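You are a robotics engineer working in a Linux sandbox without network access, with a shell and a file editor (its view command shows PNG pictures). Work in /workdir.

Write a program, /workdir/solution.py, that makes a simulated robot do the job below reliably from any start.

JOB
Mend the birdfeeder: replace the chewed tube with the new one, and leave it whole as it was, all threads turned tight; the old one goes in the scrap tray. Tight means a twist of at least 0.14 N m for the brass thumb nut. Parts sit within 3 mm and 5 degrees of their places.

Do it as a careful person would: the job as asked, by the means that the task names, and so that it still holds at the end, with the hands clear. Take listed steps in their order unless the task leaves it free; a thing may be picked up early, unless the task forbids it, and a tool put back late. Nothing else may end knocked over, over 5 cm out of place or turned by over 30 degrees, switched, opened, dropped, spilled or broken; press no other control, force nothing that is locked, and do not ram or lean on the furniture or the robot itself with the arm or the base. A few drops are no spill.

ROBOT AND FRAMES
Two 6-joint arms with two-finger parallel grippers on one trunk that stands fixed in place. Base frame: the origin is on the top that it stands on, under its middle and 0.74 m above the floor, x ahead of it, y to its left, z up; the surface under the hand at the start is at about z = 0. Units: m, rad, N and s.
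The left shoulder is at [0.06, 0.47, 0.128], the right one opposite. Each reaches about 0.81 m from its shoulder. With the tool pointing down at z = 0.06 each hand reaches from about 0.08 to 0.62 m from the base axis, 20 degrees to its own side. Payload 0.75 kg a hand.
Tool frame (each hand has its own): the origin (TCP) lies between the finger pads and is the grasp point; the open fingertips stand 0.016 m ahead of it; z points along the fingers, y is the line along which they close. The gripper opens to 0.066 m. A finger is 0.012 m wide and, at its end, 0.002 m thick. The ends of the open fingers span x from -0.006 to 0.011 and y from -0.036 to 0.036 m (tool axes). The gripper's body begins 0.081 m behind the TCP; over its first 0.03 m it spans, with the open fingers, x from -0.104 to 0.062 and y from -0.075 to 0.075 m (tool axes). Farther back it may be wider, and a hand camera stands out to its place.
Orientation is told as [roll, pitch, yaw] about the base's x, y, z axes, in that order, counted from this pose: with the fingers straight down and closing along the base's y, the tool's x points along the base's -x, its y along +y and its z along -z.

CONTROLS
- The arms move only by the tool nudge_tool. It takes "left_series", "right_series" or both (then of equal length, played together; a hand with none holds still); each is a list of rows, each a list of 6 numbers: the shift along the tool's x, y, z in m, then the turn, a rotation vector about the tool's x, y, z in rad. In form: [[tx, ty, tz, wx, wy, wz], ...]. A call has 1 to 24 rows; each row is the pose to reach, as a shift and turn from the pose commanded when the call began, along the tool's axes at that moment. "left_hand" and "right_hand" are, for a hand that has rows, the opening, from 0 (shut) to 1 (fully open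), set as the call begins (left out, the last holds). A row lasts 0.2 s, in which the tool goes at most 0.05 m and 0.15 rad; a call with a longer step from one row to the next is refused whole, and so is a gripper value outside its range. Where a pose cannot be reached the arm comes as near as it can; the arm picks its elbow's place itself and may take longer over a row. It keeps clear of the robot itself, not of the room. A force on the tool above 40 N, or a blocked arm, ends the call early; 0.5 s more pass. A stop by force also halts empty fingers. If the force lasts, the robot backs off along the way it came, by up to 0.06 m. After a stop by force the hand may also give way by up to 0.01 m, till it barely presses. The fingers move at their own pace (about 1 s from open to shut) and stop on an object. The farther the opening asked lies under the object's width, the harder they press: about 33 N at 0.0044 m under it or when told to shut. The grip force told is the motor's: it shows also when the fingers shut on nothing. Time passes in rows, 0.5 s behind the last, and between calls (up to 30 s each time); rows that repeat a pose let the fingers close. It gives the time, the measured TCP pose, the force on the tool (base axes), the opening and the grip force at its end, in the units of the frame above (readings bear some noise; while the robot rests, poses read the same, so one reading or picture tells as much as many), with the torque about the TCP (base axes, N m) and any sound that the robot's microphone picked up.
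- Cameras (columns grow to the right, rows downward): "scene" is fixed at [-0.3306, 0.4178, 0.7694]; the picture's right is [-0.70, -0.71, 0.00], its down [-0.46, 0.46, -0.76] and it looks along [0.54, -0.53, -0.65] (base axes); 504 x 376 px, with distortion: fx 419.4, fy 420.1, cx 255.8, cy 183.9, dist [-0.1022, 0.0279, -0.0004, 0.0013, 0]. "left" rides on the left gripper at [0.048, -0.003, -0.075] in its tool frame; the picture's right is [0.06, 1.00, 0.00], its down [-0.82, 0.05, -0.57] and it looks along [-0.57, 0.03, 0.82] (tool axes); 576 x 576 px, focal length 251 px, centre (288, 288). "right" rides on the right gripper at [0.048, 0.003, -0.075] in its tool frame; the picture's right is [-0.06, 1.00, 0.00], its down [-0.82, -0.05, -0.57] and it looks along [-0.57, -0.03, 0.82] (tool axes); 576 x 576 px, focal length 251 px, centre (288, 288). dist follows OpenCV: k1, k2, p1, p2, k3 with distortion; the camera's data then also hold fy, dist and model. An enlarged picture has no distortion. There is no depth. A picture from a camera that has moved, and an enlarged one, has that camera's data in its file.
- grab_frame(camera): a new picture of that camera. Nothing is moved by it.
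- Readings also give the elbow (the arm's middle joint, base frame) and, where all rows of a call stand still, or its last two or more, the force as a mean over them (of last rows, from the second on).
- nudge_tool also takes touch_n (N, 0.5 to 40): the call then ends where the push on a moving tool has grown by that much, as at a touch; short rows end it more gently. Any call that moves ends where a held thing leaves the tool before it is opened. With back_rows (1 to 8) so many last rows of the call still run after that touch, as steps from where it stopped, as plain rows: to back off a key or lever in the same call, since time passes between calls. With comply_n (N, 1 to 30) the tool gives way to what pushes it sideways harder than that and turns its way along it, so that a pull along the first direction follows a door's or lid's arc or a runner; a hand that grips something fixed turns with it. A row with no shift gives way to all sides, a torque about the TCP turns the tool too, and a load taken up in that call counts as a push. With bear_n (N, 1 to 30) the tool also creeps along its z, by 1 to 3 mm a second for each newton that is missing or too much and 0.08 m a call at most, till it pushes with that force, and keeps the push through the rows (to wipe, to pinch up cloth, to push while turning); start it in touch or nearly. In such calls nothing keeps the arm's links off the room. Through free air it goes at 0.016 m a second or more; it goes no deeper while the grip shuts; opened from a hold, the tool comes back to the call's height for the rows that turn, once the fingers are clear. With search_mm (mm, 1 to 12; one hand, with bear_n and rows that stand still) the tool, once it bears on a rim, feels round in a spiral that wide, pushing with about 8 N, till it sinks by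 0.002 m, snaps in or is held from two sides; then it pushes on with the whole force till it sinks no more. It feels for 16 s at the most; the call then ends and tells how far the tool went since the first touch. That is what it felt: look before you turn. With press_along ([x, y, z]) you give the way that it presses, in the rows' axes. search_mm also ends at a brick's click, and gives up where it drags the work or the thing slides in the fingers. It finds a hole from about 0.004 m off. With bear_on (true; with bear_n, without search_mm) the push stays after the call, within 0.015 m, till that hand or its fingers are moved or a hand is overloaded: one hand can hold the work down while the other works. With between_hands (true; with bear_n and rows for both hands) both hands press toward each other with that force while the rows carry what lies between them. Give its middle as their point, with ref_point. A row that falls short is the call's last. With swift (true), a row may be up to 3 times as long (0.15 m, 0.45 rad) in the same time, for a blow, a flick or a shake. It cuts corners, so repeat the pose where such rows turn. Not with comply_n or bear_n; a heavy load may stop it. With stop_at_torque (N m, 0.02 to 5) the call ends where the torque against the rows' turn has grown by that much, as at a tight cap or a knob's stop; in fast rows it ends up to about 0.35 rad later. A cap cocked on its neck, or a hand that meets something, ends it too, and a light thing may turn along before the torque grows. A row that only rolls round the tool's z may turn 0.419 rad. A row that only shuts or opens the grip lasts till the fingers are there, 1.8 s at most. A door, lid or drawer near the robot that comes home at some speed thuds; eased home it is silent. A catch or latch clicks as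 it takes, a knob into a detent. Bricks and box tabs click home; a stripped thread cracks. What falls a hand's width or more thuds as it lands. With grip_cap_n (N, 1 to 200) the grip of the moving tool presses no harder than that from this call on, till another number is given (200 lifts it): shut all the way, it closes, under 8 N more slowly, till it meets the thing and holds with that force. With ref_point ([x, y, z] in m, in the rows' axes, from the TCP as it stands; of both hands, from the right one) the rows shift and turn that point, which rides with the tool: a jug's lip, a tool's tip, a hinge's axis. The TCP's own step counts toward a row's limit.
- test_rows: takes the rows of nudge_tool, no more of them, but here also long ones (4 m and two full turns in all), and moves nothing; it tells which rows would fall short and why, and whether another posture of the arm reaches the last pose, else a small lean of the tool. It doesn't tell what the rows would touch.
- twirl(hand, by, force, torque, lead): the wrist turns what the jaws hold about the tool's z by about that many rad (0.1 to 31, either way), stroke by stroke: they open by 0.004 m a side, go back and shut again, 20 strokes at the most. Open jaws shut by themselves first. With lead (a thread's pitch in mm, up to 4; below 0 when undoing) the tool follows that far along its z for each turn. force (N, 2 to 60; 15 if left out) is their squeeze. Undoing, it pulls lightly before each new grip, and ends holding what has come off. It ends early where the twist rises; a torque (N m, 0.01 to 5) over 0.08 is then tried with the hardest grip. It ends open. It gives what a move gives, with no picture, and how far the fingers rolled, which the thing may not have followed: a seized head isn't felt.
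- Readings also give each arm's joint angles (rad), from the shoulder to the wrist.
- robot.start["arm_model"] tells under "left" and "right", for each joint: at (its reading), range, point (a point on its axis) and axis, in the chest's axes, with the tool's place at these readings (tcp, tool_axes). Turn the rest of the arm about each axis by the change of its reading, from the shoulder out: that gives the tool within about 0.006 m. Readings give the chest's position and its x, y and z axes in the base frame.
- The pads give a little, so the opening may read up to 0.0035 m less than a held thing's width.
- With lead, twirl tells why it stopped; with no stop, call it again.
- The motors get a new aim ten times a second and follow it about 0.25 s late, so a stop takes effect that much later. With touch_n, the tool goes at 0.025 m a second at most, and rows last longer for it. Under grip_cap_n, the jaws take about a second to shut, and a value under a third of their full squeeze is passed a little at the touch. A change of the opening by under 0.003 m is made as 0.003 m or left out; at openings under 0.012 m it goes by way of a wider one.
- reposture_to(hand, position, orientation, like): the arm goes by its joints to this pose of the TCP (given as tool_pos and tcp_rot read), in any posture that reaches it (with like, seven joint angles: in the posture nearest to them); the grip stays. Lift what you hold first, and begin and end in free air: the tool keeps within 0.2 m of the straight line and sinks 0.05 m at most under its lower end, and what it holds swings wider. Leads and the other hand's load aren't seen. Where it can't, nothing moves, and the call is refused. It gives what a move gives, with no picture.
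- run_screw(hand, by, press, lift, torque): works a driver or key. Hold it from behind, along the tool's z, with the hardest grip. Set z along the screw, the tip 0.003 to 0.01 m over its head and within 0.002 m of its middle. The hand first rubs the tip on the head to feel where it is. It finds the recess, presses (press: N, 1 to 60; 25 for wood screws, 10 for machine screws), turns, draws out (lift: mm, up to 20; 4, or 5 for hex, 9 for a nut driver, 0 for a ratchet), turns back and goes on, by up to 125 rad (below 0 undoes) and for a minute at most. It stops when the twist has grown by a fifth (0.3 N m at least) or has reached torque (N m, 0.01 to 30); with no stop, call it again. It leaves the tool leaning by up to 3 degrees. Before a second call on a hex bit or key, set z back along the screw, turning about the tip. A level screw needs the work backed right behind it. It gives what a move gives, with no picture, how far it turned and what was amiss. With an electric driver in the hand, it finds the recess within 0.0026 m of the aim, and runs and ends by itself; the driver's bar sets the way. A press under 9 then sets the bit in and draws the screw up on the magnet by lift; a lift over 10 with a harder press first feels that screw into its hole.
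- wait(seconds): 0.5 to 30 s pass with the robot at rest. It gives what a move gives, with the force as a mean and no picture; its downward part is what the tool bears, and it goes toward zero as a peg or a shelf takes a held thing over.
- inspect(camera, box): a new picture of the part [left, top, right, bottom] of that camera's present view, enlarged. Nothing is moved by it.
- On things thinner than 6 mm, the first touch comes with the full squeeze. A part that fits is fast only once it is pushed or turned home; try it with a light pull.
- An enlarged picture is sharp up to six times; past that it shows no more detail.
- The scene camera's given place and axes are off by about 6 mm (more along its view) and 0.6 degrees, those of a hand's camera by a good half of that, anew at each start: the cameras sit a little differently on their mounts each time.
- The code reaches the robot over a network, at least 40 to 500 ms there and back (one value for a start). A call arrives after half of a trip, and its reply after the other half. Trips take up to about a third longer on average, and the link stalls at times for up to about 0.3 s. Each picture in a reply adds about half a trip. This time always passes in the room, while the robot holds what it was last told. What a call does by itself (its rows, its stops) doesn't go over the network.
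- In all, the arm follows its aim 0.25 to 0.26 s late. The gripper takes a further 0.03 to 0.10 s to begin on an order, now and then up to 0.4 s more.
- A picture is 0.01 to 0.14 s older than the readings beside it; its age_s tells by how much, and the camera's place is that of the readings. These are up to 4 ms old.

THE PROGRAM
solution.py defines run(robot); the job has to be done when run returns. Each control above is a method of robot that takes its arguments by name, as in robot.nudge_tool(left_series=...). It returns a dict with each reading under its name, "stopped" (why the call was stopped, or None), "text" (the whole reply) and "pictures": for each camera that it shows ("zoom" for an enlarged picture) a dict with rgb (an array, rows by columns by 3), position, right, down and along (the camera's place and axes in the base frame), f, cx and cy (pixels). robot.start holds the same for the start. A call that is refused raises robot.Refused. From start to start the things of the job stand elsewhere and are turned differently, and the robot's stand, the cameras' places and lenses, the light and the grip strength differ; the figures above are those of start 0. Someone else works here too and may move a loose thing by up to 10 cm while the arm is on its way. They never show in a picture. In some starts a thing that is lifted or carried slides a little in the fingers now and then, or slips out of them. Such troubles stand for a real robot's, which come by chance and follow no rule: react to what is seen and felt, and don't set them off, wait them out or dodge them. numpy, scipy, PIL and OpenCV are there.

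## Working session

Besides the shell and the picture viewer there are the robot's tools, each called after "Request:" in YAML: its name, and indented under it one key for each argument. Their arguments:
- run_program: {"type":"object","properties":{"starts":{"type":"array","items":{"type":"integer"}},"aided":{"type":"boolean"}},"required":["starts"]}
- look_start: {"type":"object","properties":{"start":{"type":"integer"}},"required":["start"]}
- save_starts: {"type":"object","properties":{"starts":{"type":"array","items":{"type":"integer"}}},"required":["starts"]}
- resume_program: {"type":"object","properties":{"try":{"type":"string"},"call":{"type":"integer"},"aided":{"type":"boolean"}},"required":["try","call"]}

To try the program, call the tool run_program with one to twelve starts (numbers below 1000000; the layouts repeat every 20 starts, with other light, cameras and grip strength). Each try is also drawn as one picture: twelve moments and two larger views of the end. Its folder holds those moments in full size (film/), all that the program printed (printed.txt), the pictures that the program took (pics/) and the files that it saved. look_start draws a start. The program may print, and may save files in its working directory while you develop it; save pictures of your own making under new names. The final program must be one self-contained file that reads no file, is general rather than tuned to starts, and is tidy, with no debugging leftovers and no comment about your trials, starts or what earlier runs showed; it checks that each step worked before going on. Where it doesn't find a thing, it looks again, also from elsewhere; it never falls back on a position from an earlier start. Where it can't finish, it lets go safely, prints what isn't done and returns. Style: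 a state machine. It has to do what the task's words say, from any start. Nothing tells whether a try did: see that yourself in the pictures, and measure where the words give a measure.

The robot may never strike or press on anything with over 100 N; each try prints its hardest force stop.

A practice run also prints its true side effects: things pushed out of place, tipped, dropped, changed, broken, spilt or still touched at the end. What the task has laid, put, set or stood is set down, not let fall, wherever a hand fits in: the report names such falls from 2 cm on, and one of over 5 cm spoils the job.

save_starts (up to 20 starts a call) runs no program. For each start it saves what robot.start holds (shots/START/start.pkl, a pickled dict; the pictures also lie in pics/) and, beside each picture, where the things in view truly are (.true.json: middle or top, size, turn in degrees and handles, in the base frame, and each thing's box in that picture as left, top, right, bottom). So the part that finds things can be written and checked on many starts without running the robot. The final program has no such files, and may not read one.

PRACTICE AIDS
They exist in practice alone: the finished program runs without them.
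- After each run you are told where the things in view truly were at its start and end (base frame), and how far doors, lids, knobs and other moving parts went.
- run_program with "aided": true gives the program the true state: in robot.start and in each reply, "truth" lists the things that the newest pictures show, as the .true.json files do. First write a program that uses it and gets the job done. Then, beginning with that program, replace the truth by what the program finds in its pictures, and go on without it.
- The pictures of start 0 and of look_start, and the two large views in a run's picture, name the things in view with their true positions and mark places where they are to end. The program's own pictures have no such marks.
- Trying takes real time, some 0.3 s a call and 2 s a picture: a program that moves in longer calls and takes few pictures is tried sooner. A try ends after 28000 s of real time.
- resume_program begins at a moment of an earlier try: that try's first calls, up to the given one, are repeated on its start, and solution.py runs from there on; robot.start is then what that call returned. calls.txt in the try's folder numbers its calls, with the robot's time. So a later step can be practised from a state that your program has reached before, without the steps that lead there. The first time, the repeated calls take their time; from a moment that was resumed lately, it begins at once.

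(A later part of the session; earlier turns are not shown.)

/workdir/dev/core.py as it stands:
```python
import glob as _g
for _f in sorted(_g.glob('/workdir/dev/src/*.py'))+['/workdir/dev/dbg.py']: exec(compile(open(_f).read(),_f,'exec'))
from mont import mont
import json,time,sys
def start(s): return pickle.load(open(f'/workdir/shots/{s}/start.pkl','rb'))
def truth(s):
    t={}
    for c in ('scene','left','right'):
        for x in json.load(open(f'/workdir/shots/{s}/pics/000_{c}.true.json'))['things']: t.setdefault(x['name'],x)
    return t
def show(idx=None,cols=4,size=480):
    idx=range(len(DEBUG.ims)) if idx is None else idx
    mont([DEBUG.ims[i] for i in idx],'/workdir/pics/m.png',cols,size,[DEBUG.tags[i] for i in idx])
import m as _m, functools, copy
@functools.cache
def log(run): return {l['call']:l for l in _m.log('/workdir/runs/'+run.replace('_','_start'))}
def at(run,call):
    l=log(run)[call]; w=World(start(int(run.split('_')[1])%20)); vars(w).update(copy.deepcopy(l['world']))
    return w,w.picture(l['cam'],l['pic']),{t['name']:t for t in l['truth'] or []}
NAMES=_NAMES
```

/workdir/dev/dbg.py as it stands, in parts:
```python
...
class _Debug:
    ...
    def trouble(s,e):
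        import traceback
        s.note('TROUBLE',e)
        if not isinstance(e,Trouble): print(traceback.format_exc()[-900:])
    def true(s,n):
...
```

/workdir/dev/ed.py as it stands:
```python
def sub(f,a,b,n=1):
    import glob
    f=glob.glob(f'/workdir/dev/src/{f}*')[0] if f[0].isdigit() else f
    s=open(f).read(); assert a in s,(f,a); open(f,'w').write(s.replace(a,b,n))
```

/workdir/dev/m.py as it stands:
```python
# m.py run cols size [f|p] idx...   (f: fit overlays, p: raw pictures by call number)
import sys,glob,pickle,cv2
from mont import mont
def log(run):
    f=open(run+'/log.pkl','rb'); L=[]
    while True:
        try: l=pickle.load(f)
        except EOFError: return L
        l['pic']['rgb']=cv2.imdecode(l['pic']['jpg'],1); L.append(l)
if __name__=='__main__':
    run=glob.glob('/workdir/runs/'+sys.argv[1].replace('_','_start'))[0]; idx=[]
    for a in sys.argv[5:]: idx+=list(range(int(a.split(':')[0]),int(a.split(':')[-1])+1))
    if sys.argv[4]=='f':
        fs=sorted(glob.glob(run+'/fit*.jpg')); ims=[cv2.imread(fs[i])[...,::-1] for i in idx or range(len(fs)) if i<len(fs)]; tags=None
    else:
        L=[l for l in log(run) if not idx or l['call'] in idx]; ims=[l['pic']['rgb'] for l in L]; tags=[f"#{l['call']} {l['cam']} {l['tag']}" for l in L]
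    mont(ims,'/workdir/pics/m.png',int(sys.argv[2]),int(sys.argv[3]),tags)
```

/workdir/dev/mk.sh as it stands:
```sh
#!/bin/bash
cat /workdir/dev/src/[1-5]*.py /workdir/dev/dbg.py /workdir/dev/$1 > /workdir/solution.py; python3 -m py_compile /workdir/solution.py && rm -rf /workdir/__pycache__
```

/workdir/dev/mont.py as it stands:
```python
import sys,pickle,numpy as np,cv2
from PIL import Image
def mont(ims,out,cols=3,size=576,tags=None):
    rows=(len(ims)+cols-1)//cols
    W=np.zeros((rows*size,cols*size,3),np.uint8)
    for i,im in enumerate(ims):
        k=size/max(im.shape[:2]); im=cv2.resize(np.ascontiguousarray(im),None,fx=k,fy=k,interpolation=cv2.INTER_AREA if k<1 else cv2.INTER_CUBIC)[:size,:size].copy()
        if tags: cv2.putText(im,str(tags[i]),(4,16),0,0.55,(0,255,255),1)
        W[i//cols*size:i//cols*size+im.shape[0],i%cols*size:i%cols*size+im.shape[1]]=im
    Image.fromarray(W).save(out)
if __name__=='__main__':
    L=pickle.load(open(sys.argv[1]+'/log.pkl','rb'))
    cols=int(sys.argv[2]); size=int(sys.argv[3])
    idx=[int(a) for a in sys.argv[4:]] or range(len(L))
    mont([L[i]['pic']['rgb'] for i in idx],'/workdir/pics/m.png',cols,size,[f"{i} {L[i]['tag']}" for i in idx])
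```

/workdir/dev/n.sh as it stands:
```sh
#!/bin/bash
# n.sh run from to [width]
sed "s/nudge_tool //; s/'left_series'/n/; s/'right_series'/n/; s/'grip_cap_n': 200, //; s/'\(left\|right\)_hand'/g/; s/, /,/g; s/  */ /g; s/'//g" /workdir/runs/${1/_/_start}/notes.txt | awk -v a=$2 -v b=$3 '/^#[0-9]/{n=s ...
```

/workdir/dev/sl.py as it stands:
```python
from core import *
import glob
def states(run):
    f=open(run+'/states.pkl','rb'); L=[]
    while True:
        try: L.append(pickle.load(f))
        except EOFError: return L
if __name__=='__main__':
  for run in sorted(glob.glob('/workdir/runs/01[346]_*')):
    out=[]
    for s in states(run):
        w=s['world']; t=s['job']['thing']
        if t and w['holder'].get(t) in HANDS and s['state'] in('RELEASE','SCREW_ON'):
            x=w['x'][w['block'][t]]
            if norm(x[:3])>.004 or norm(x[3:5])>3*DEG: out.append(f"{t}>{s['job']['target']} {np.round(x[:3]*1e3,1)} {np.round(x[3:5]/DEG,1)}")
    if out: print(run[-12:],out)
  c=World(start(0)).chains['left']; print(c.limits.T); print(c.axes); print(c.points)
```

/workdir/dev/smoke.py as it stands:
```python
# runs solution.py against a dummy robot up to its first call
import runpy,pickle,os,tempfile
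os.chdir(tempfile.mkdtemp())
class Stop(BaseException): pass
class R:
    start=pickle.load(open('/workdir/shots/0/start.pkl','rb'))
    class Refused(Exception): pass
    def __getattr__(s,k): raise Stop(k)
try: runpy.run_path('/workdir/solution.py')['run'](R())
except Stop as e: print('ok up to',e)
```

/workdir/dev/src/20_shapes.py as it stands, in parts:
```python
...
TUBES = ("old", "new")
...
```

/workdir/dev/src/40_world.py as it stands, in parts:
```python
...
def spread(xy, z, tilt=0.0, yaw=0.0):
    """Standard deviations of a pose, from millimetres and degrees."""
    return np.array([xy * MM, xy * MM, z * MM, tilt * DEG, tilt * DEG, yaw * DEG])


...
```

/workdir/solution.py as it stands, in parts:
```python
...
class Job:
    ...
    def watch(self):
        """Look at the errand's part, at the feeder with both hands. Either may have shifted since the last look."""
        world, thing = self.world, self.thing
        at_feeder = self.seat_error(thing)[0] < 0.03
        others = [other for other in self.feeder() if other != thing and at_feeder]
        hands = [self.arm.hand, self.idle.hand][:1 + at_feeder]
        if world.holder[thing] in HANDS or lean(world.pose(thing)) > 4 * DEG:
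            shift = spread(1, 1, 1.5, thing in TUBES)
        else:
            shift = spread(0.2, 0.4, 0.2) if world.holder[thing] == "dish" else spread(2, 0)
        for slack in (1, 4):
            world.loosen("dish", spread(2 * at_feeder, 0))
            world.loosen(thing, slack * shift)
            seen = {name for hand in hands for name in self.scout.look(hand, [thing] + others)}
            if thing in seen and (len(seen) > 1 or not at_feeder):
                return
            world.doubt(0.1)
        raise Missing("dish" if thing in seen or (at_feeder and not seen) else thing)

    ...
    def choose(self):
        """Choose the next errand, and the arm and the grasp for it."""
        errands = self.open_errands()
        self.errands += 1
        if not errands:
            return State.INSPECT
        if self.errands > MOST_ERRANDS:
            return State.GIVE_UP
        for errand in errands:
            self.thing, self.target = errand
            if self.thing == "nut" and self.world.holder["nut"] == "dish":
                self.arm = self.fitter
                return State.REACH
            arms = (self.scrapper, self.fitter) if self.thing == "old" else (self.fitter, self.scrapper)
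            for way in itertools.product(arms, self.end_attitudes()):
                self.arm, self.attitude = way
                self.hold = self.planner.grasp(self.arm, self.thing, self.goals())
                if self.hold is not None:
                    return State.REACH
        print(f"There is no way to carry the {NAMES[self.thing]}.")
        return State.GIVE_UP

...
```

Request:
run_program:
  starts: [15,19]
  aided: true

```text
start 15: the program ran to its end; ended at 386 s after 189 calls; force stops 0; side effects: none; picture: runs/020_start15/film.png
truly, at the start (base frame, m): new tube middle [0.073, 0.232, 0.06], turned 100.0 degrees; feeder roof middle [0.15, 0.03, 0.142], turned -90.0 degrees; brass thumb nut middle [0.15, 0.03, 0.184], turned -90.0 degrees; chewed tube middle [0.15, 0.03, 0.066], turned -90.0 degrees; scrap top [0.15, -0.24, 0.004], turned -90.0 degrees; feeder leaflet middle [0.446, 0.086, 0.133], turned -86.0 degrees; feeder dish middle [0.15, 0.03, 0.086], turned -90.0 degrees; scrap tray middle [0.15, -0.24, 0.02], turned -90.0 degrees; bird seed carton middle [0.53, 0.4, 0.095], turned -78.0 degrees
truly, at the end (base frame, m): new tube middle [0.073, 0.232, 0.06], turned 100.0 degrees; feeder roof middle [0.149, 0.03, 0.142], turned -87.0 degrees; brass thumb nut middle [0.322, 0.531, 0.019], turned 1.0 degrees; chewed tube middle [0.149, 0.03, 0.066], turned -87.0 degrees; scrap top [0.15, -0.24, 0.004], turned -90.0 degrees; bird seed carton middle [0.53, 0.4, 0.095], turned -78.0 degrees; scrap tray middle [0.15, -0.24, 0.02], turned -90.0 degrees; feeder leaflet middle [0.446, 0.086, 0.133], turned -86.0 degrees
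le
Traceback (most recent call last):
  File "solution.py", line 1264, in run
    state = getattr(self, state.name.lower())()
  File "solution.py", line 1557, in carry
    goal = self.planner.placing(arm, thing, inv(world.pose(thing)) @ arm.pose, self.goals(), roll)[1]
                                                                               ~~~~~~~~~~^^
  File "solution.py", line 1356, in goals
    if lying(self.attitude):
       ~~~~~^^^^^^^^^^^^^^^
  File "solution.py", line 295, in lying
    return bool(lean(pose) > 45 * DEG)
                ~~~~^^^^^^
  File "solution.py", line 64, in lean
    return np.arccos(np.clip(pose[2, 2], -1, 1))
                             ~~~~^^^^^^
TypeError: 'NoneType' object is not subscriptable

CARRY: 'NoneType' object is not subscriptable
Traceback (most recent call last):
  File "solution.py", line 1264, in run
    state = getattr(self, state.name.lower())()
  File "solution.py", line 1557, in carry
    goal = self.planner.placing(arm, thing, inv(world.pose(thing)) @ arm.pose, self.goals(), roll)[1]
                                                                               ~~~~~~~~~~^^
  File "solution.py", line 1356, in goals
    if lying(self.attitude):
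       ~~~~~^^^^^^^^^^^^^^^
  File "solution.py", line 295, in lying
    return bool(lean(pose) > 45 * DEG)
                ~~~~^^^^^^
  File "solution.py", line 64, in lean
    return np.arccos(np.clip(pose[2, 2], -1, 1))
                             ~~~~^^^^^^
TypeError: 'NoneType' object is not subscriptable

CARRY: 'NoneType' object is not subscriptable
Traceback (most recent call last):
  File "solution.py", line 1264, in run
    state = getattr(self, state.name.lower())()
  File "solution.py", line 1557, in carry
    goal = self.planner.placing(arm, thing, inv(world.pose(thing)) @ arm.pose, self.goals(), roll)[1]
                                                                               ~~~~~~~~~~^^
  File "solution.py", line 1356, in goals
    if lying(self.attitude):
       ~~~~~^^^^^^^^^^^^^^^
  File "solution.py", line 295, in lying
    return bool(lean(pose) > 45 * DEG)
                ~~~~^^^^^^
  File "solution.py", line 64, in lean
    return np.arccos(np.clip(pose[2, 2], -1, 1))
                             ~~~~^^^^^^
TypeError: 'NoneType' object is not subscriptable

Not done: the chewed tube is not in its place; the new tube is not in its place; the roof is not in its place; the thumb nut is not in its place; the thumb nut is not tight

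start 19: the program ran to its end; ended at 323 s after 185 calls; force stops 0; side effects: none; picture: runs/020_start19/film.png
truly, at the start (base frame, m): new tube middle [0.274, -0.235, 0.06], turned 134.0 degrees; feeder roof middle [0.15, -0.03, 0.142], turned 90.0 degrees; brass thumb nut middle [0.15, -0.03, 0.184], turned 90.0 degrees; chewed tube middle [0.15, -0.03, 0.066], turned 90.0 degrees; scrap top [0.15, 0.24, 0.004], turned 90.0 degrees; feeder dish middle [0.15, -0.03, 0.086], turned 90.0 degrees; scrap tray middle [0.15, 0.24, 0.02], turned 90.0 degrees
truly, at the end (base frame, m): new tube middle [0.274, -0.235, 0.06], turned 134.0 degrees; feeder roof middle [0.152, -0.029, 0.142], turned 90.0 degrees; brass thumb nut middle [0.27, -0.556, 0.019], turned 167.0 degrees; chewed tube middle [0.152, -0.029, 0.066], turned 90.0 degrees; scrap top [0.15, 0.24, 0.004], turned 90.0 degrees; scrap tray middle [0.15, 0.24, 0.02], turned 90.0 degrees
le
Traceback (most recent call last):
  File "solution.py", line 1264, in run
    state = getattr(self, state.name.lower())()
  File "solution.py", line 1557, in carry
    goal = self.planner.placing(arm, thing, inv(world.pose(thing)) @ arm.pose, self.goals(), roll)[1]
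                                                                               ~~~~~~~~~~^^
  File "solution.py", line 1356, in goals
    if lying(self.attitude):
       ~~~~~^^^^^^^^^^^^^^^
  File "solution.py", line 295, in lying
    return bool(lean(pose) > 45 * DEG)
                ~~~~^^^^^^
  File "solution.py", line 64, in lean
    return np.arccos(np.clip(pose[2, 2], -1, 1))
                             ~~~~^^^^^^
TypeError: 'NoneType' object is not subscriptable

CARRY: 'NoneType' object is not subscriptable
Traceback (most recent call last):
  File "solution.py", line 1264, in run
    state = getattr(self, state.name.lower())()
  File "solution.py", line 1557, in carry
    goal = self.planner.placing(arm, thing, inv(world.pose(thing)) @ arm.pose, self.goals(), roll)[1]
                                                                               ~~~~~~~~~~^^
  File "solution.py", line 1356, in goals
    if lying(self.attitude):
       ~~~~~^^^^^^^^^^^^^^^
  File "solution.py", line 295, in lying
    return bool(lean(pose) > 45 * DEG)
                ~~~~^^^^^^
  File "solution.py", line 64, in lean
    return np.arccos(np.clip(pose[2, 2], -1, 1))
                             ~~~~^^^^^^
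TypeError: 'NoneType' object is not subscriptable

CARRY: 'NoneType' object is not subscriptable
Traceback (most recent call last):
  File "solution.py", line 1264, in run
    state = getattr(self, state.name.lower())()
  File "solution.py", line 1557, in carry
    goal = self.planner.placing(arm, thing, inv(world.pose(thing)) @ arm.pose, self.goals(), roll)[1]
                                                                               ~~~~~~~~~~^^
  File "solution.py", line 1356, in goals
    if lying(self.attitude):
       ~~~~~^^^^^^^^^^^^^^^
  File "solution.py", line 295, in lying
    return bool(lean(pose) > 45 * DEG)
                ~~~~^^^^^^
  File "solution.py", line 64, in lean
    return np.arccos(np.clip(pose[2, 2], -1, 1))
                             ~~~~^^^^^^
TypeError: 'NoneType' object is not subscriptable

Not done: the chewed tube is not in its place; the new tube is not in its place; the roof is not in its place; the thumb nut is not in its place; the thumb nut is not tight
```

```bash
cd /workdir/dev; python3 - <<'EOF'
from ed import sub
sub('59','''                self.arm = self.fitter
''','''                self.arm, self.attitude = self.fitter, np.eye(4)
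''')
sub('59','''        else:
            shift = spread(0.2, 0.4, 0.2) if world.holder[thing] == "dish" else spread(2, 0)
''','''        elif world.holder[thing] == "dish":
            shift = spread(0.2, 0.4, 0.2, 2 * (thing in TUBES))
        else:
            shift = spread(2, 0, 0, 2 * (thing in TUBES))
''')
s=open('dbg.py').read()
s=s.replace("if not isinstance(e,Trouble): print(traceback.format_exc()[-900:])","if not isinstance(e,Trouble): print(traceback.format_exc()[-600:]); raise SystemExit")
open('dbg.py','w').write(s)
EOF
./mk.sh e0.py; python3 smoke.py; ./n.sh 020_15 0 50 150 | grep -v "^#.*\(inspect\|grab\)" | head -120
```

```text
ok up to nudge_tool
== SURVEY None >None c0 t0 
#1 t4.2 left {g: 1.0,n: 17} p [270.1 418.6 309.7] roll 0.004 F [1.4,-1.1,1.9] T [0.02,0.18,0.0] gap 65.9 0.100 
#2 t8.5 right {g: 1.0,n: 17} p [ 271.1 -419.2 308.4] roll 0.008 F [-0.3,0.3,-2.4] T [0.1,-0.09,-0.03] gap 65.9 0.000 
 match left 0 #3 SURVEY None left:1.00
 match right 1 #4 SURVEY None right:1.00
#8 t15.4 left {g: 1.0,n: 17} p [122.1 268. 299.3] roll -0.009 F [1.0,-0.6,-0.1] T [0.02,0.02,0.0] gap 65.9 0.000 
#9 t19.7 right {g: 1.0,n: 17} p [ 120.3 -268.4 299.8] roll -0.007 F [-0.1,2.1,-0.6] T [0.17,-0.03,-0.03] gap 65.9 0.000 
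 sighting dish left 0.612 [165. 25. 85.5] lean 0 to 0
 sighting dish scene 0.593 [145. 40. 85.5] lean 0 to 0
 sighting dish right 0.584 [140. 20. 85.5] lean 0 to 0
 sighting dish left 0.754 [165. 25. 85.5] lean 0 to 0
 match left 2 #13 SURVEY None dish:0.96 old:0.97 roof:0.89 nut:0.94
 sighting dish left 0.801 [149.5 26.5 85.5] lean 0 to 0
 match left 3 #15 SURVEY None dish:1.00 old:0.97 roof:0.92 nut:0.98
 sighting dish right 0.684 [144.4 21.6 85.5] lean 0 to 0
 match right 4 #17 SURVEY None dish:0.97 old:0.94 roof:0.93 nut:0.92
 sighting dish scene 0.711 [142.6 39.7 85.5] lean 0 to 0
 match scene 5 #19 SURVEY None dish:0.91 old:1.00 roof:0.95 nut:0.86
 sighting tray right 0.731 [ 150. -240. 20.] lean 0 to 0
 sighting tray left 0.624 [ 150. -240. 20.] lean 0 to 0
 sighting tray right 0.834 [ 150. -240. 20.] lean 0 to 0
 match right 6 #23 SURVEY None tray:1.00
== CALIBRATE None >None c23 t20 
#24 t79.1 right {g: 1.0,n: 13} p [128.7 -89.3 248.9] roll -0.034 F [0.1,-1.6,-3.2] T [0.16,0.01,0.0] gap 65.9 0.000 
 match right 7 #25 CALIBRATE None dish:0.97 old:0.95 roof:0.96 nut:1.00
#26 t83.5 right {g: 1.0,n: 14} p [ 111.9 -185.3 187.6] roll -0.036 F [0.6,1.1,-1.1] T [-0.17,0.08,0.02] gap 65.9 0.000 
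 match right 8 #27 CALIBRATE None dish:0.89 old:0.89 roof:0.80 nut:0.70
#28 t87.8 left {g: 1.0,n: 13} p [126.9 149.1 247.9] roll -0.010 F [0.0,3.1,-2.3] T [-0.05,0.03,0.0] gap 65.9 0.000 
 match left 9 #29 CALIBRATE None dish:0.96 old:1.00 roof:0.99 nut:0.98
#30 t92.3 left {g: 1.0,n: 14} p [105.1 245.9 189.5] roll 0.016 F [0.6,-2.1,2.0] T [0.2,0.09,0.0] gap 65.9 0.000 
 match left 10 #31 CALIBRATE None dish:0.94 old:0.95 roof:0.77 nut:0.60
 perches [48. 30. 20. 13. 12. 20. 21. 31. 27. 20. 17. 18. 20. 22. 21. 20. 21. 21. 20. 18. 16. 14. 18. 10. 8. 4. 12. 19. 23. 27.]
#34 t100.5 left {n: 22} p [144.7 66.6 238.4] roll 2.105 F [-1.3,8.1,-3.5] T [-0.19,0.01,-0.03] gap 65.9 0.100 
#35 t102.9 left {n: 8} p [151.8 29.2 239.4] roll 2.519 F [1.3,-6.7,3.0] T [0.18,0.0,0.02] gap 65.9 0.200 
 match left 11 #36 CALIBRATE None roof:0.98 nut:0.92 dish:0.44
 match left 12 #36 CALIBRATE None roof:0.98 nut:0.90
#37 t108.1 left {n: 17} p [151.9 29.2 239.2] roll 1.125 F [-0.1,-3.5,-0.4] T [-0.14,-0.12,-0.03] gap 65.9 0.100 
 match left 13 #38 CALIBRATE None roof:0.99 nut:0.84 dish:0.50
#39 t113.0 left {n: 17} p [151.2 30.7 242. ] roll -0.277 F [-0.6,1.4,-2.3] T [-0.05,-0.09,0.0] gap 65.9 0.100 
 match left 14 #40 CALIBRATE None roof:0.96 nut:0.72 dish:0.62
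#41 t118.2 left {g: 1.0,n: 18} p [120.9 270. 300.1] roll 0.021 F [0.3,0.1,0.1] T [-0.03,0.04,-0.02] gap 65.9 0.000 
#42 t122.2 right {g: 1.0,n: 16} p [ 120.7 -268.5 302. ] roll -0.045 F [0.0,1.1,1.0] T [0.0,0.01,0.0] gap 65.9 0.100 
 sighting new left 0.582 [ 72. 231. 60.] lean 0 to 0
 sighting new scene 0.270 [ 75. 231. 60.] lean 0 to 0
 sighting new right 0.262 [ 72. 240. 60.] lean 0 to 0
 sighting new left 0.752 [ 72. 231. 60.] lean 0 to 0
#47 t138.4 left {g: 1.0,n: 9} p [ 99.5 233.6 299.8] roll 0.022 F [0.2,-0.5,-0.3] T [-0.02,-0.02,0.03] gap 65.9 0.000 
 sighting new left 0.852 [ 72. 231. 60.] lean 0 to 0
#49 t146.4 left {g: 1.0,n: 9} p [120. 271.1 302.1] roll 0.023 F [-0.7,1.0,-2.4] T [0.02,0.01,0.02] gap 65.9 0.000 
 match left 15 #49 CALIBRATE None new:0.99
 perches [ 7. 14. 21. 13. 5. 4. 4. 3. 3. 2. 3. 3. 3. 3. 2. 1. 2. 2. 1. 1. 2. 1. 1. 1. 3. 3. 3. 3. 3. 4.]
== CHOOSE None >None c49 t146 
== REACH nut >None c49 t146 est [151.8 29.4 183.9] y-0 t0.0 dish [151.7 29.4] nut:[150,30,184] y-90.0 t0 dish:[150,30,86] y-90.0 t0
#50 t151.1 right {g: 1.0,n: 14} p [ 112.3 -187.1 189.3] roll -0.045 F [-0.4,2.2,0.8] T [-0.2,0.05,-0.01] gap 65.9 0.100 
```

Request:
run_program:
  starts: [15,19]
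  aided: true

```text
start 15: the program ran to its end; ended at 835 s after 422 calls; force stops 1, the hardest at 40 N; side effects: none; picture: runs/021_start15/film.png
truly, at the start (base frame, m): new tube middle [0.073, 0.232, 0.06], turned 100.0 degrees; feeder roof middle [0.15, 0.03, 0.142], turned -90.0 degrees; brass thumb nut middle [0.15, 0.03, 0.184], turned -90.0 degrees; chewed tube middle [0.15, 0.03, 0.066], turned -90.0 degrees; scrap top [0.15, -0.24, 0.004], turned -90.0 degrees; feeder leaflet middle [0.446, 0.086, 0.133], turned -86.0 degrees; feeder dish middle [0.15, 0.03, 0.086], turned -90.0 degrees; scrap tray middle [0.15, -0.24, 0.02], turned -90.0 degrees; bird seed carton middle [0.53, 0.4, 0.095], turned -78.0 degrees
truly, at the end (base frame, m): new tube middle [0.153, 0.031, 0.066], turned 89.0 degrees; feeder roof middle [0.152, 0.032, 0.142], turned -100.0 degrees; brass thumb nut middle [0.152, 0.032, 0.184], turned 149.0 degrees; chewed tube middle [0.151, -0.239, 0.064], turned -90.0 degrees; scrap top [0.15, -0.24, 0.004], turned -90.0 degrees; bird seed carton middle [0.53, 0.4, 0.095], turned -78.0 degrees; scrap tray middle [0.15, -0.24, 0.02], turned -90.0 degrees; feeder leaflet middle [0.446, 0.086, 0.133], turned -86.0 degrees
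LOWER: the left hand was stopped: stopped in row 7 (left hand): the force on the tool passed its limit at 40 N (the readings are from after the stop); the commanded pose is now the measured one
   twists [0.18, 0.15, 0.2, 0.17, 0.06, 0.08] 11.800 dish:[152, 31, 86] y-91.0 t0
   twists [0.27, 0.35] 17.700 dish:[152, 31, 86] y-91.0 t0
The feeder is mended.

start 19: the program ran to its end; ended at 654 s after 389 calls; force stops 0; side effects: none; picture: runs/021_start19/film.png
truly, at the start (base frame, m): new tube middle [0.274, -0.235, 0.06], turned 134.0 degrees; feeder roof middle [0.15, -0.03, 0.142], turned 90.0 degrees; brass thumb nut middle [0.15, -0.03, 0.184], turned 90.0 degrees; chewed tube middle [0.15, -0.03, 0.066], turned 90.0 degrees; scrap top [0.15, 0.24, 0.004], turned 90.0 degrees; feeder dish middle [0.15, -0.03, 0.086], turned 90.0 degrees; scrap tray middle [0.15, 0.24, 0.02], turned 90.0 degrees
truly, at the end (base frame, m): new tube middle [0.154, -0.029, 0.066], turned 86.0 degrees; feeder roof middle [0.153, -0.03, 0.142], turned 91.0 degrees; brass thumb nut middle [0.153, -0.03, 0.184], turned 123.0 degrees; chewed tube middle [0.151, 0.239, 0.064], turned 89.0 degrees; scrap top [0.15, 0.24, 0.004], turned 90.0 degrees; scrap tray middle [0.15, 0.24, 0.02], turned 90.0 degrees
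   twists [0.17, 0.2, 0.29, 0.3] 13.800 dish:[153, -30, 86] y86.0 t0
The feeder is mended.
```

```bash
cd /workdir/dev; grep -n "^==\|TROUBLE\|short\|seat\|final\|grasp " /workdir/runs/021_start15/notes.txt | cut -c1-170 | sed 's/  */ /g' | head -90
```

```text
1:== SURVEY None >None c0 t0 
43:== CALIBRATE None >None c24 t46 
86:== CHOOSE None >None c50 t147 
87:== REACH nut >None c50 t147 est [152.3 29.4 183.9] y-0 t0.0 dish [152.2 29.3] nut:[150, 30, 184] y-90.0 t0 dish:[150, 30, 86] y-90.0 t0
90:== UNSCREW nut >None c52 t156 est [152.3 29.4 183.9] y-0 t0.0 dish [152.2 29.3] nut:[150, 30, 184] y-90.0 t0 dish:[150, 30, 86] y-90.0 t0
267:== LIFT nut >None c141 t302 est [152.5 28.9 188.2] y-0 t0.6 dish [152.2 28.9] nut:[150, 29, 188] y-92.0 t1 dish:[150, 29, 86] y-90.0 t0
276:== CARRY nut >None c144 t304 est [152.2 29.2 207.6] y-0 t0.4 dish [152.2 29.4] nut:[150, 30, 207] y-92.0 t1 dish:[150, 29, 86] y-90.0 t0
281:== LOWER nut >None c147 t313 est [321.9 530.2 204.9] y-60 t0.3 dish [152.2 29.4] nut:[327, 529, 203] y-152.0 t1 dish:[150, 29, 86] y-90.0 t0
286: short 1.096
287:== RELEASE nut >None c150 t319 est [321. 529.5 20.1] y-61 t0.0 dish [152.2 29.4] nut:[325, 528, 19] y-152.0 t0 dish:[150, 29, 86] y-90.0 t0
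293:== CHOOSE nut >None c154 t324 est [321.6 528.9 20.2] y-60 t0.0 dish [152.3 29.4] nut:[325, 528, 19] y-151.0 t0 dish:[150, 29, 86] y-90.0 t0
294: grasp left 5.618 [-0. 0. 3.2]
295:== REACH roof >None c154 t324 est [152.3 29.4 142.1] y-0 t0.0 dish [152.3 29.4] roof:[150, 29, 142] y-90.0 t0 dish:[150, 29, 86] y-90.0 t0
309:== GRASP roof >None c161 t335 est [152.1 28.3 142. ] y0 t0.1 dish [152.1 28.5] roof:[150, 29, 142] y-90.0 t0 dish:[150, 29, 86] y-90.0 t0
321:== LIFT roof >None c166 t346 est [152.1 28.6 142. ] y0 t0.1 dish [152.1 28.7] roof:[150, 29, 142] y-90.0 t0 dish:[150, 29, 86] y-90.0 t0
329:== CARRY roof >None c169 t348 est [151.9 28.5 209.9] y-0 t0.1 dish [152. 28.5] roof:[150, 29, 210] y-90.0 t0 dish:[150, 29, 86] y-90.0 t0
333:== LOWER roof >None c171 t355 est [399.5 410.7 212. ] y60 t0.2 dish [152. 28.5] roof:[402, 409, 211] y-30.0 t0 dish:[150, 29, 86] y-90.0 t0
336:TROUBLE the left hand was stopped: stopped in row 7 (left hand): the force on the tool passed its limit at 40 N (the readings are from after the stop); the commanded 
337:== RECOVER roof >None c172 t358 est [402. 410. 70.5] y60 t0.3 dish [152. 28.5] roof:[404, 408, 69] y-30.0 t0 dish:[150, 29, 86] y-90.0 t0
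342:== CARRY roof >None c174 t363 est [401.8 410. 208.4] y60 t0.2 dish [152. 28.5] roof:[405, 408, 207] y-30.0 t1 dish:[150, 29, 86] y-90.0 t0
347:== LOWER roof >None c176 t366 est [318.4 399.8 208.7] y60 t1.2 dish [152. 28.5] roof:[321, 399, 208] y-39.0 t1 dish:[150, 29, 86] y-90.0 t0
354: short 0.553
355:== RELEASE roof >None c179 t372 est [320.4 400. 23.5] y60 t0.1 dish [152. 28.5] roof:[322, 399, 23] y-39.0 t0 dish:[150, 29, 86] y-90.0 t0
364:== CHOOSE roof >None c183 t377 est [319.9 399.6 23.6] y60 t0.0 dish [152.2 28.6] roof:[322, 398, 23] y-39.0 t0 dish:[150, 29, 86] y-90.0 t0
365: grasp right 11.299 [19.5 -4.4 -4.3]
366:== REACH old >tray c183 t377 est [152.2 28.7 65.8] y-90 t0.0 dish [152.2 28.6] old:[150, 29, 66] y-90.0 t0 dish:[150, 29, 86] y-90.0 t0
381:== GRASP old >tray c190 t390 est [149.3 27.7 65.9] y-89 t0.0 dish [149.3 27.7] old:[150, 29, 66] y-90.0 t0 dish:[150, 29, 86] y-90.0 t0
392:== LIFT old >tray c194 t397 est [149. 27.5 66. ] y-90 t0.0 dish [149. 27.5] old:[150, 30, 66] y-90.0 t0 dish:[150, 29, 86] y-90.0 t0
399:== CARRY old >tray c197 t402 est [149.2 27.4 246.7] y-89 t0.5 dish [148.5 27.5] old:[151, 29, 247] y-90.0 t0 dish:[150, 29, 86] y-90.0 t0
406:== LOWER old >tray c200 t408 est [ 148.8 -242.2 248.4] y-90 t0.4 dish [148.5 27.5] old:[150, -240, 249] y-90.0 t1 dish:[150, 29, 86] y-90.0 t0
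413: short 0.707
414:== RELEASE old >tray c203 t414 est [ 149.9 -239.8 64.4] y-90 t0.7 dish [148.5 27.5] old:[150, -238, 64] y-90.0 t0 dish:[150, 29, 86] y-90.0 t0
423:== CHOOSE old >tray c207 t419 est [ 150.3 -240.3 64.3] y-90 t0.0 dish [148.6 27.5] old:[151, -239, 64] y-90.0 t0 dish:[150, 29, 86] y-90.0 t0
424: grasp left 11.280 [-19.9 -2.4 9.6]
425:== REACH new >dish c207 t419 est [ 69.5 230.4 59.6] y-78 t0.1 dish [148.6 27.5] new:[73, 232, 60] y100.0 t0 dish:[150, 29, 86] y-90.0 t0
434:== GRASP new >dish c211 t427 est [ 70.7 230. 60.1] y-80 t0.1 dish [148.6 27.5] new:[73, 232, 60] y100.0 t0 dish:[150, 29, 86] y-90.0 t0
446:== LIFT new >dish c215 t435 est [ 70.9 229.8 60.2] y-80 t0.1 dish [148.6 27.5] new:[73, 231, 60] y100.0 t0 dish:[150, 29, 86] y-90.0 t0
451:== CARRY new >dish c217 t440 est [ 71.4 231.1 246.2] y-79 t0.4 dish [148.6 27.5] new:[74, 232, 246] y100.0 t0 dish:[150, 29, 86] y-90.0 t0
460:== SEAT new >dish c221 t447 est [147.7 27.2 246.7] y-90 t0.1 dish [148.3 28.4] new:[149, 28, 247] y90.0 t0 dish:[150, 29, 86] y-90.0 t0
493: seat 1.320 0.117 0.046 new:[150, 28, 66] y91.0 t0
494:== RELEASE new >dish c234 t468 est [148.5 26.8 66. ] y-89 t0.0 dish [148.2 28.2] new:[150, 28, 66] y91.0 t0 dish:[150, 29, 86] y-90.0 t0
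505:== CHOOSE new >dish c239 t474 est [148.8 26.8 65.9] y-89 t0.1 dish [147.9 27.9] new:[151, 28, 66] y91.0 t0 dish:[150, 29, 86] y-90.0 t0
506: grasp left 5.554 [-0. -0. 0.5]
507:== REACH roof >dish c239 t474 est [318.9 397.1 23.5] y60 t0.0 dish [147.9 27.9] roof:[322, 398, 23] y-39.0 t0 dish:[150, 29, 86] y-90.0 t0
518:== GRASP roof >dish c244 t486 est [319.3 397. 23.6] y60 t0.0 dish [147.9 27.9] roof:[322, 398, 23] y-39.0 t0 dish:[150, 29, 86] y-90.0 t0
533:== LIFT roof >dish c249 t498 est [319.2 397.6 23.6] y60 t0.0 dish [147.9 27.9] roof:[322, 398, 23] y-39.0 t0 dish:[150, 29, 86] y-90.0 t0
538:== CARRY roof >dish c251 t502 est [319.7 396.4 208.4] y60 t0.2 dish [147.9 27.9] roof:[323, 398, 207] y-38.0 t0 dish:[150, 29, 86] y-90.0 t0
547:== SEAT roof >dish c254 t508 est [148.7 28.5 204.7] y0 t0.2 dish [147.7 28.5] roof:[151, 29, 204] y-98.0 t0 dish:[150, 29, 86] y-90.0 t0
572: seat 0.420 -0.062 0.110 roof:[150, 29, 142] y-98.0 t0
573:== RELEASE roof >dish c262 t525 est [148.4 28. 141.8] y-0 t0.1 dish [147.9 28. ] roof:[150, 29, 142] y-98.0 t0 dish:[150, 29, 86] y-90.0 t0
585:== CHOOSE roof >dish c267 t532 est [148. 29.4 142.1] y-0 t0.4 dish [147.7 29.5] roof:[150, 29, 142] y-98.0 t0 dish:[150, 29, 86] y-90.0 t0
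586: grasp left 1.109 [ 0. -0. 2.5]
587:== REACH nut >dish c267 t532 est [321.8 526.2 20.2] y-60 t0.0 dish [147.7 29.5] nut:[325, 528, 19] y-151.0 t0 dish:[150, 29, 86] y-90.0 t0
598:== GRASP nut >dish c272 t543 est [321.5 526.4 20.6] y-60 t0.0 dish [147.7 29.5] nut:[325, 528, 19] y-151.0 t0 dish:[150, 29, 86] y-90.0 t0
610:== LIFT nut >dish c276 t552 est [321.4 526.4 20.6] y-60 t0.0 dish [147.7 29.5] nut:[325, 527, 19] y-151.0 t0 dish:[150, 29, 86] y-90.0 t0
615:== CARRY nut >dish c278 t557 est [321.1 525.8 207. ] y-60 t0.9 dish [147.7 29.5] nut:[326, 528, 205] y-151.0 t0 dish:[150, 29, 86] y-90.0 t0
627:== SEAT nut >dish c282 t564 est [148.4 28.1 206.3] y15 t1.9 dish [147.9 28.6] nut:[151, 30, 206] y-75.0 t1 dish:[150, 29, 86] y-90.0 t0
689: seat 0.394 4.346 0.657 nut:[150, 29, 188] y-75.0 t0
694:== RELEASE nut >dish c301 t609 est [149.1 27.8 187.7] y-105 t0.4 dish [148.3 28.7] nut:[151, 29, 188] y166.0 t0 dish:[151, 29, 86] y-91.0 t0
709:== CHOOSE nut >dish c306 t614 est [149. 28. 187.7] y-105 t0.2 dish [149. 28.2] nut:[151, 29, 188] y166.0 t0 dish:[151, 29, 86] y-91.0 t0
710:== REACH nut >dish c306 t614 est [149. 28. 187.7] y-105 t0.2 dish [149. 28.2] nut:[151, 29, 188] y166.0 t0 dish:[151, 29, 86] y-91.0 t0
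713:== SCREW_ON nut >dish c307 t621 est [149. 28. 187.7] y-105 t0.2 dish [149. 28.2] nut:[151, 29, 188] y166.0 t0 dish:[151, 29, 86] y-91.0 t0
933:== TIGHTEN nut >dish c386 t773 est [150. 29.5 183.9] y-105 t1.0 dish [150.1 30.3] nut:[152, 31, 184] y164.0 t0 dish:[152, 31, 86] y-91.0 t0
1005:== INSPECT nut >dish c414 t812 est [150. 29.8 183.7] y-105 t0.0 dish [150. 30.3] nut:[152, 32, 184] y149.0 t0 dish:[152, 32, 86] y-92.0 t0
1014: final {'nut', 'dish', 'roof', 'new'} [0.8 0.1] [0.3 0.1] [ 0.3 -0.7]
1019:== WITHDRAW nut >dish c420 t825 est [150.4 30.3 183.2] y-105 t0.2 dish [150.4 30.6] nut:[152, 32, 184] y149.0 t0 dish:[152, 32, 86] y-92.0 t0
```

View /workdir/runs/021_start15/film.png

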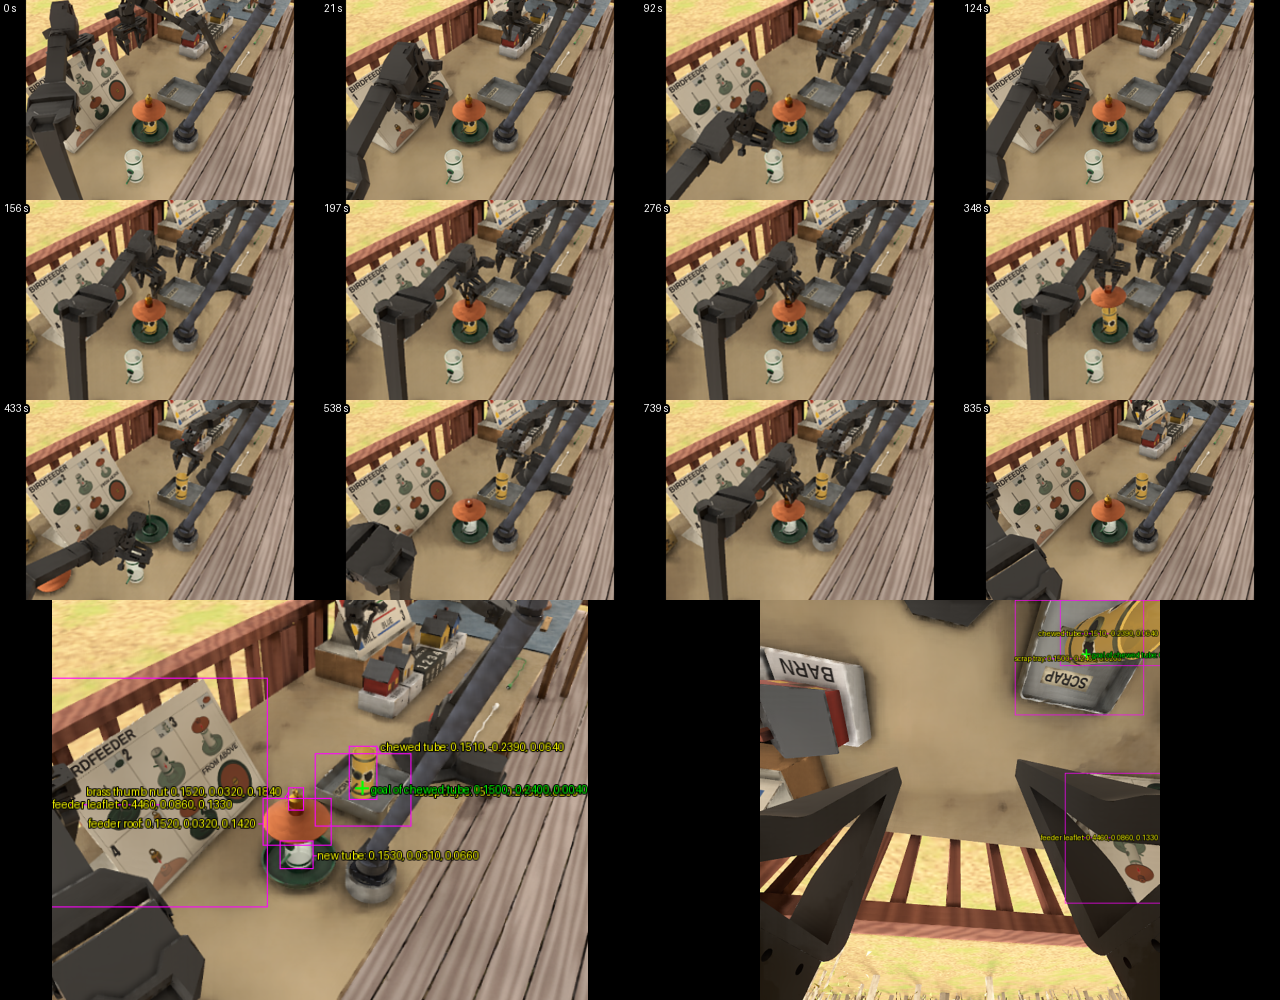

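```bash
cd /workdir/dev; ./n.sh 021_15 170 177 230; cat > g2.py <<'EOF'
from core import *
from sl import states
S=states('/workdir/runs/021_start15'); s=[s for s in S if s['room'] is not None][0]
room=s['room'].astype(float).reshape(161,161)
im=cv2.applyColorMap(np.clip(room*1800,0,255).astype(np.uint8),cv2.COLORMAP_VIRIDIS)[...,::-1].copy(); im[room==0]=(90,0,0)
im=cv2.resize(im[::-1,::-1],None,fx=4,fy=4,interpolation=cv2.INTER_NEAREST)
for x,y,c in ((.40,.41,(255,0,255)),(.53,.40,(255,255,255))): cv2.circle(im,(int(322-y*400),int(322-x*400)),4,c,-1)
L=log('021_15'); print(list(L)[:12]); print([ (k,t) for k,t in truth(15).items() if 'carton' in k])
mont([im,L[5]['pic']['rgb'],L[7]['pic']['rgb'],L[171]['pic']['rgb']],'/workdir/pics/m.png',4,420,['room','5','7','171'])
EOF
python3 g2.py
```

```text
#170 t355.3 left {n: 21} p [402.6 409.9 237.8] roll -0.065 F [0.1,0.0,-2.1] T [-0.05,-0.06,0.0] gap 28.5 32.800 
#171 inspect {camera: left,box: [0,0,576,576]}
 match left 97 #171 CARRY roof roof:1.00
== LOWER roof >None c171 t355 est [399.5 410.7 212. ] y60 t0.2 dish [152. 28.5] roof:[402,409,211] y-30.0 t0 dish:[150,29,86] y-90.0 t0
#172 t358.1 left {n: 9} p [404.9 409.2 96.4] roll -0.051 F [-5.2,0.7,0.3] T [-0.12,-0.69,-0.06] gap 28.5 33.600 STOP stopped in row 7 (left hand): the force on the tool passed its limit at 40 N (the readings are from after the sto
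 text: stops so far: 1,the hardest at 40 N | stopped in row 7 (left hand): the force on the tool passed its limit at 40 N (the readings are from after the stop); the commanded pose is now the measured one
TROUBLE the left hand was stopped: stopped in row 7 (left hand): the force on the tool passed its limit at 40 N (the readings are from after the stop); the commanded pose is now the measured one
== RECOVER roof >None c172 t358 est [402. 410. 70.5] y60 t0.3 dish [152. 28.5] roof:[404,408,69] y-30.0 t0 dish:[150,29,86] y-90.0 t0
#173 t359.4 left {g: 0.0,n: 2} p [405. 409.1 96.6] roll -0.051 F [-0.7,0.8,0.4] T [-0.01,-0.31,-0.04] gap 28.5 33.000 
 text: stops so far: 1,the hardest at 40 N
#174 t363.2 left {n: 15} p [404.9 409.1 234.3] roll -0.058 F [-1.0,0.0,-2.3] T [-0.02,-0.16,0.0] gap 28.1 32.700 
 text: stops so far: 1,the hardest at 40 N
== CARRY roof >None c174 t363 est [401.8 410. 208.4] y60 t0.2 dish [152. 28.5] roof:[405,408,207] y-30.0 t1 dish:[150,29,86] y-90.0 t0
#175 t365.9 left {n: 9} p [322. 398.8 234.8] roll 0.033 F [-0.2,0.6,-3.4] T [-0.05,0.08,0.0] gap 27.3 33.000 
 text: stops so far: 1,the hardest at 40 N
#176 inspect {camera: left,box: [0,0,576,576]}
 match left 98 #176 CARRY roof roof:1.00
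== LOWER roof >None c176 t366 est [318.4 399.8 208.7] y60 t1.2 dish [152. 28.5] roof:[321,399,208] y-39.0 t1 dish:[150,29,86] y-90.0 t0
#177 t369.1 left {n: 9} p [322.9 399.3 66.6] roll 0.027 F [-0.2,0.1,-3.2] T [-0.07,-0.07,0.02] gap 27.3 32.700 
 text: stops so far: 1,the hardest at 40 N
[3, 4, 5, 6, 7, 10, 11, 12, 13, 14, 15, 16]
[('bird seed carton', {'name': 'bird seed carton', 'centre': [0.53, 0.4, 0.095], 'size': [0.13, 0.07, 0.19], 'yaw': -78.0, 'tilt': 0, 'foot_top_z': [0.0, 0.19], 'box': [-7, 211, 19, 296]})]
```

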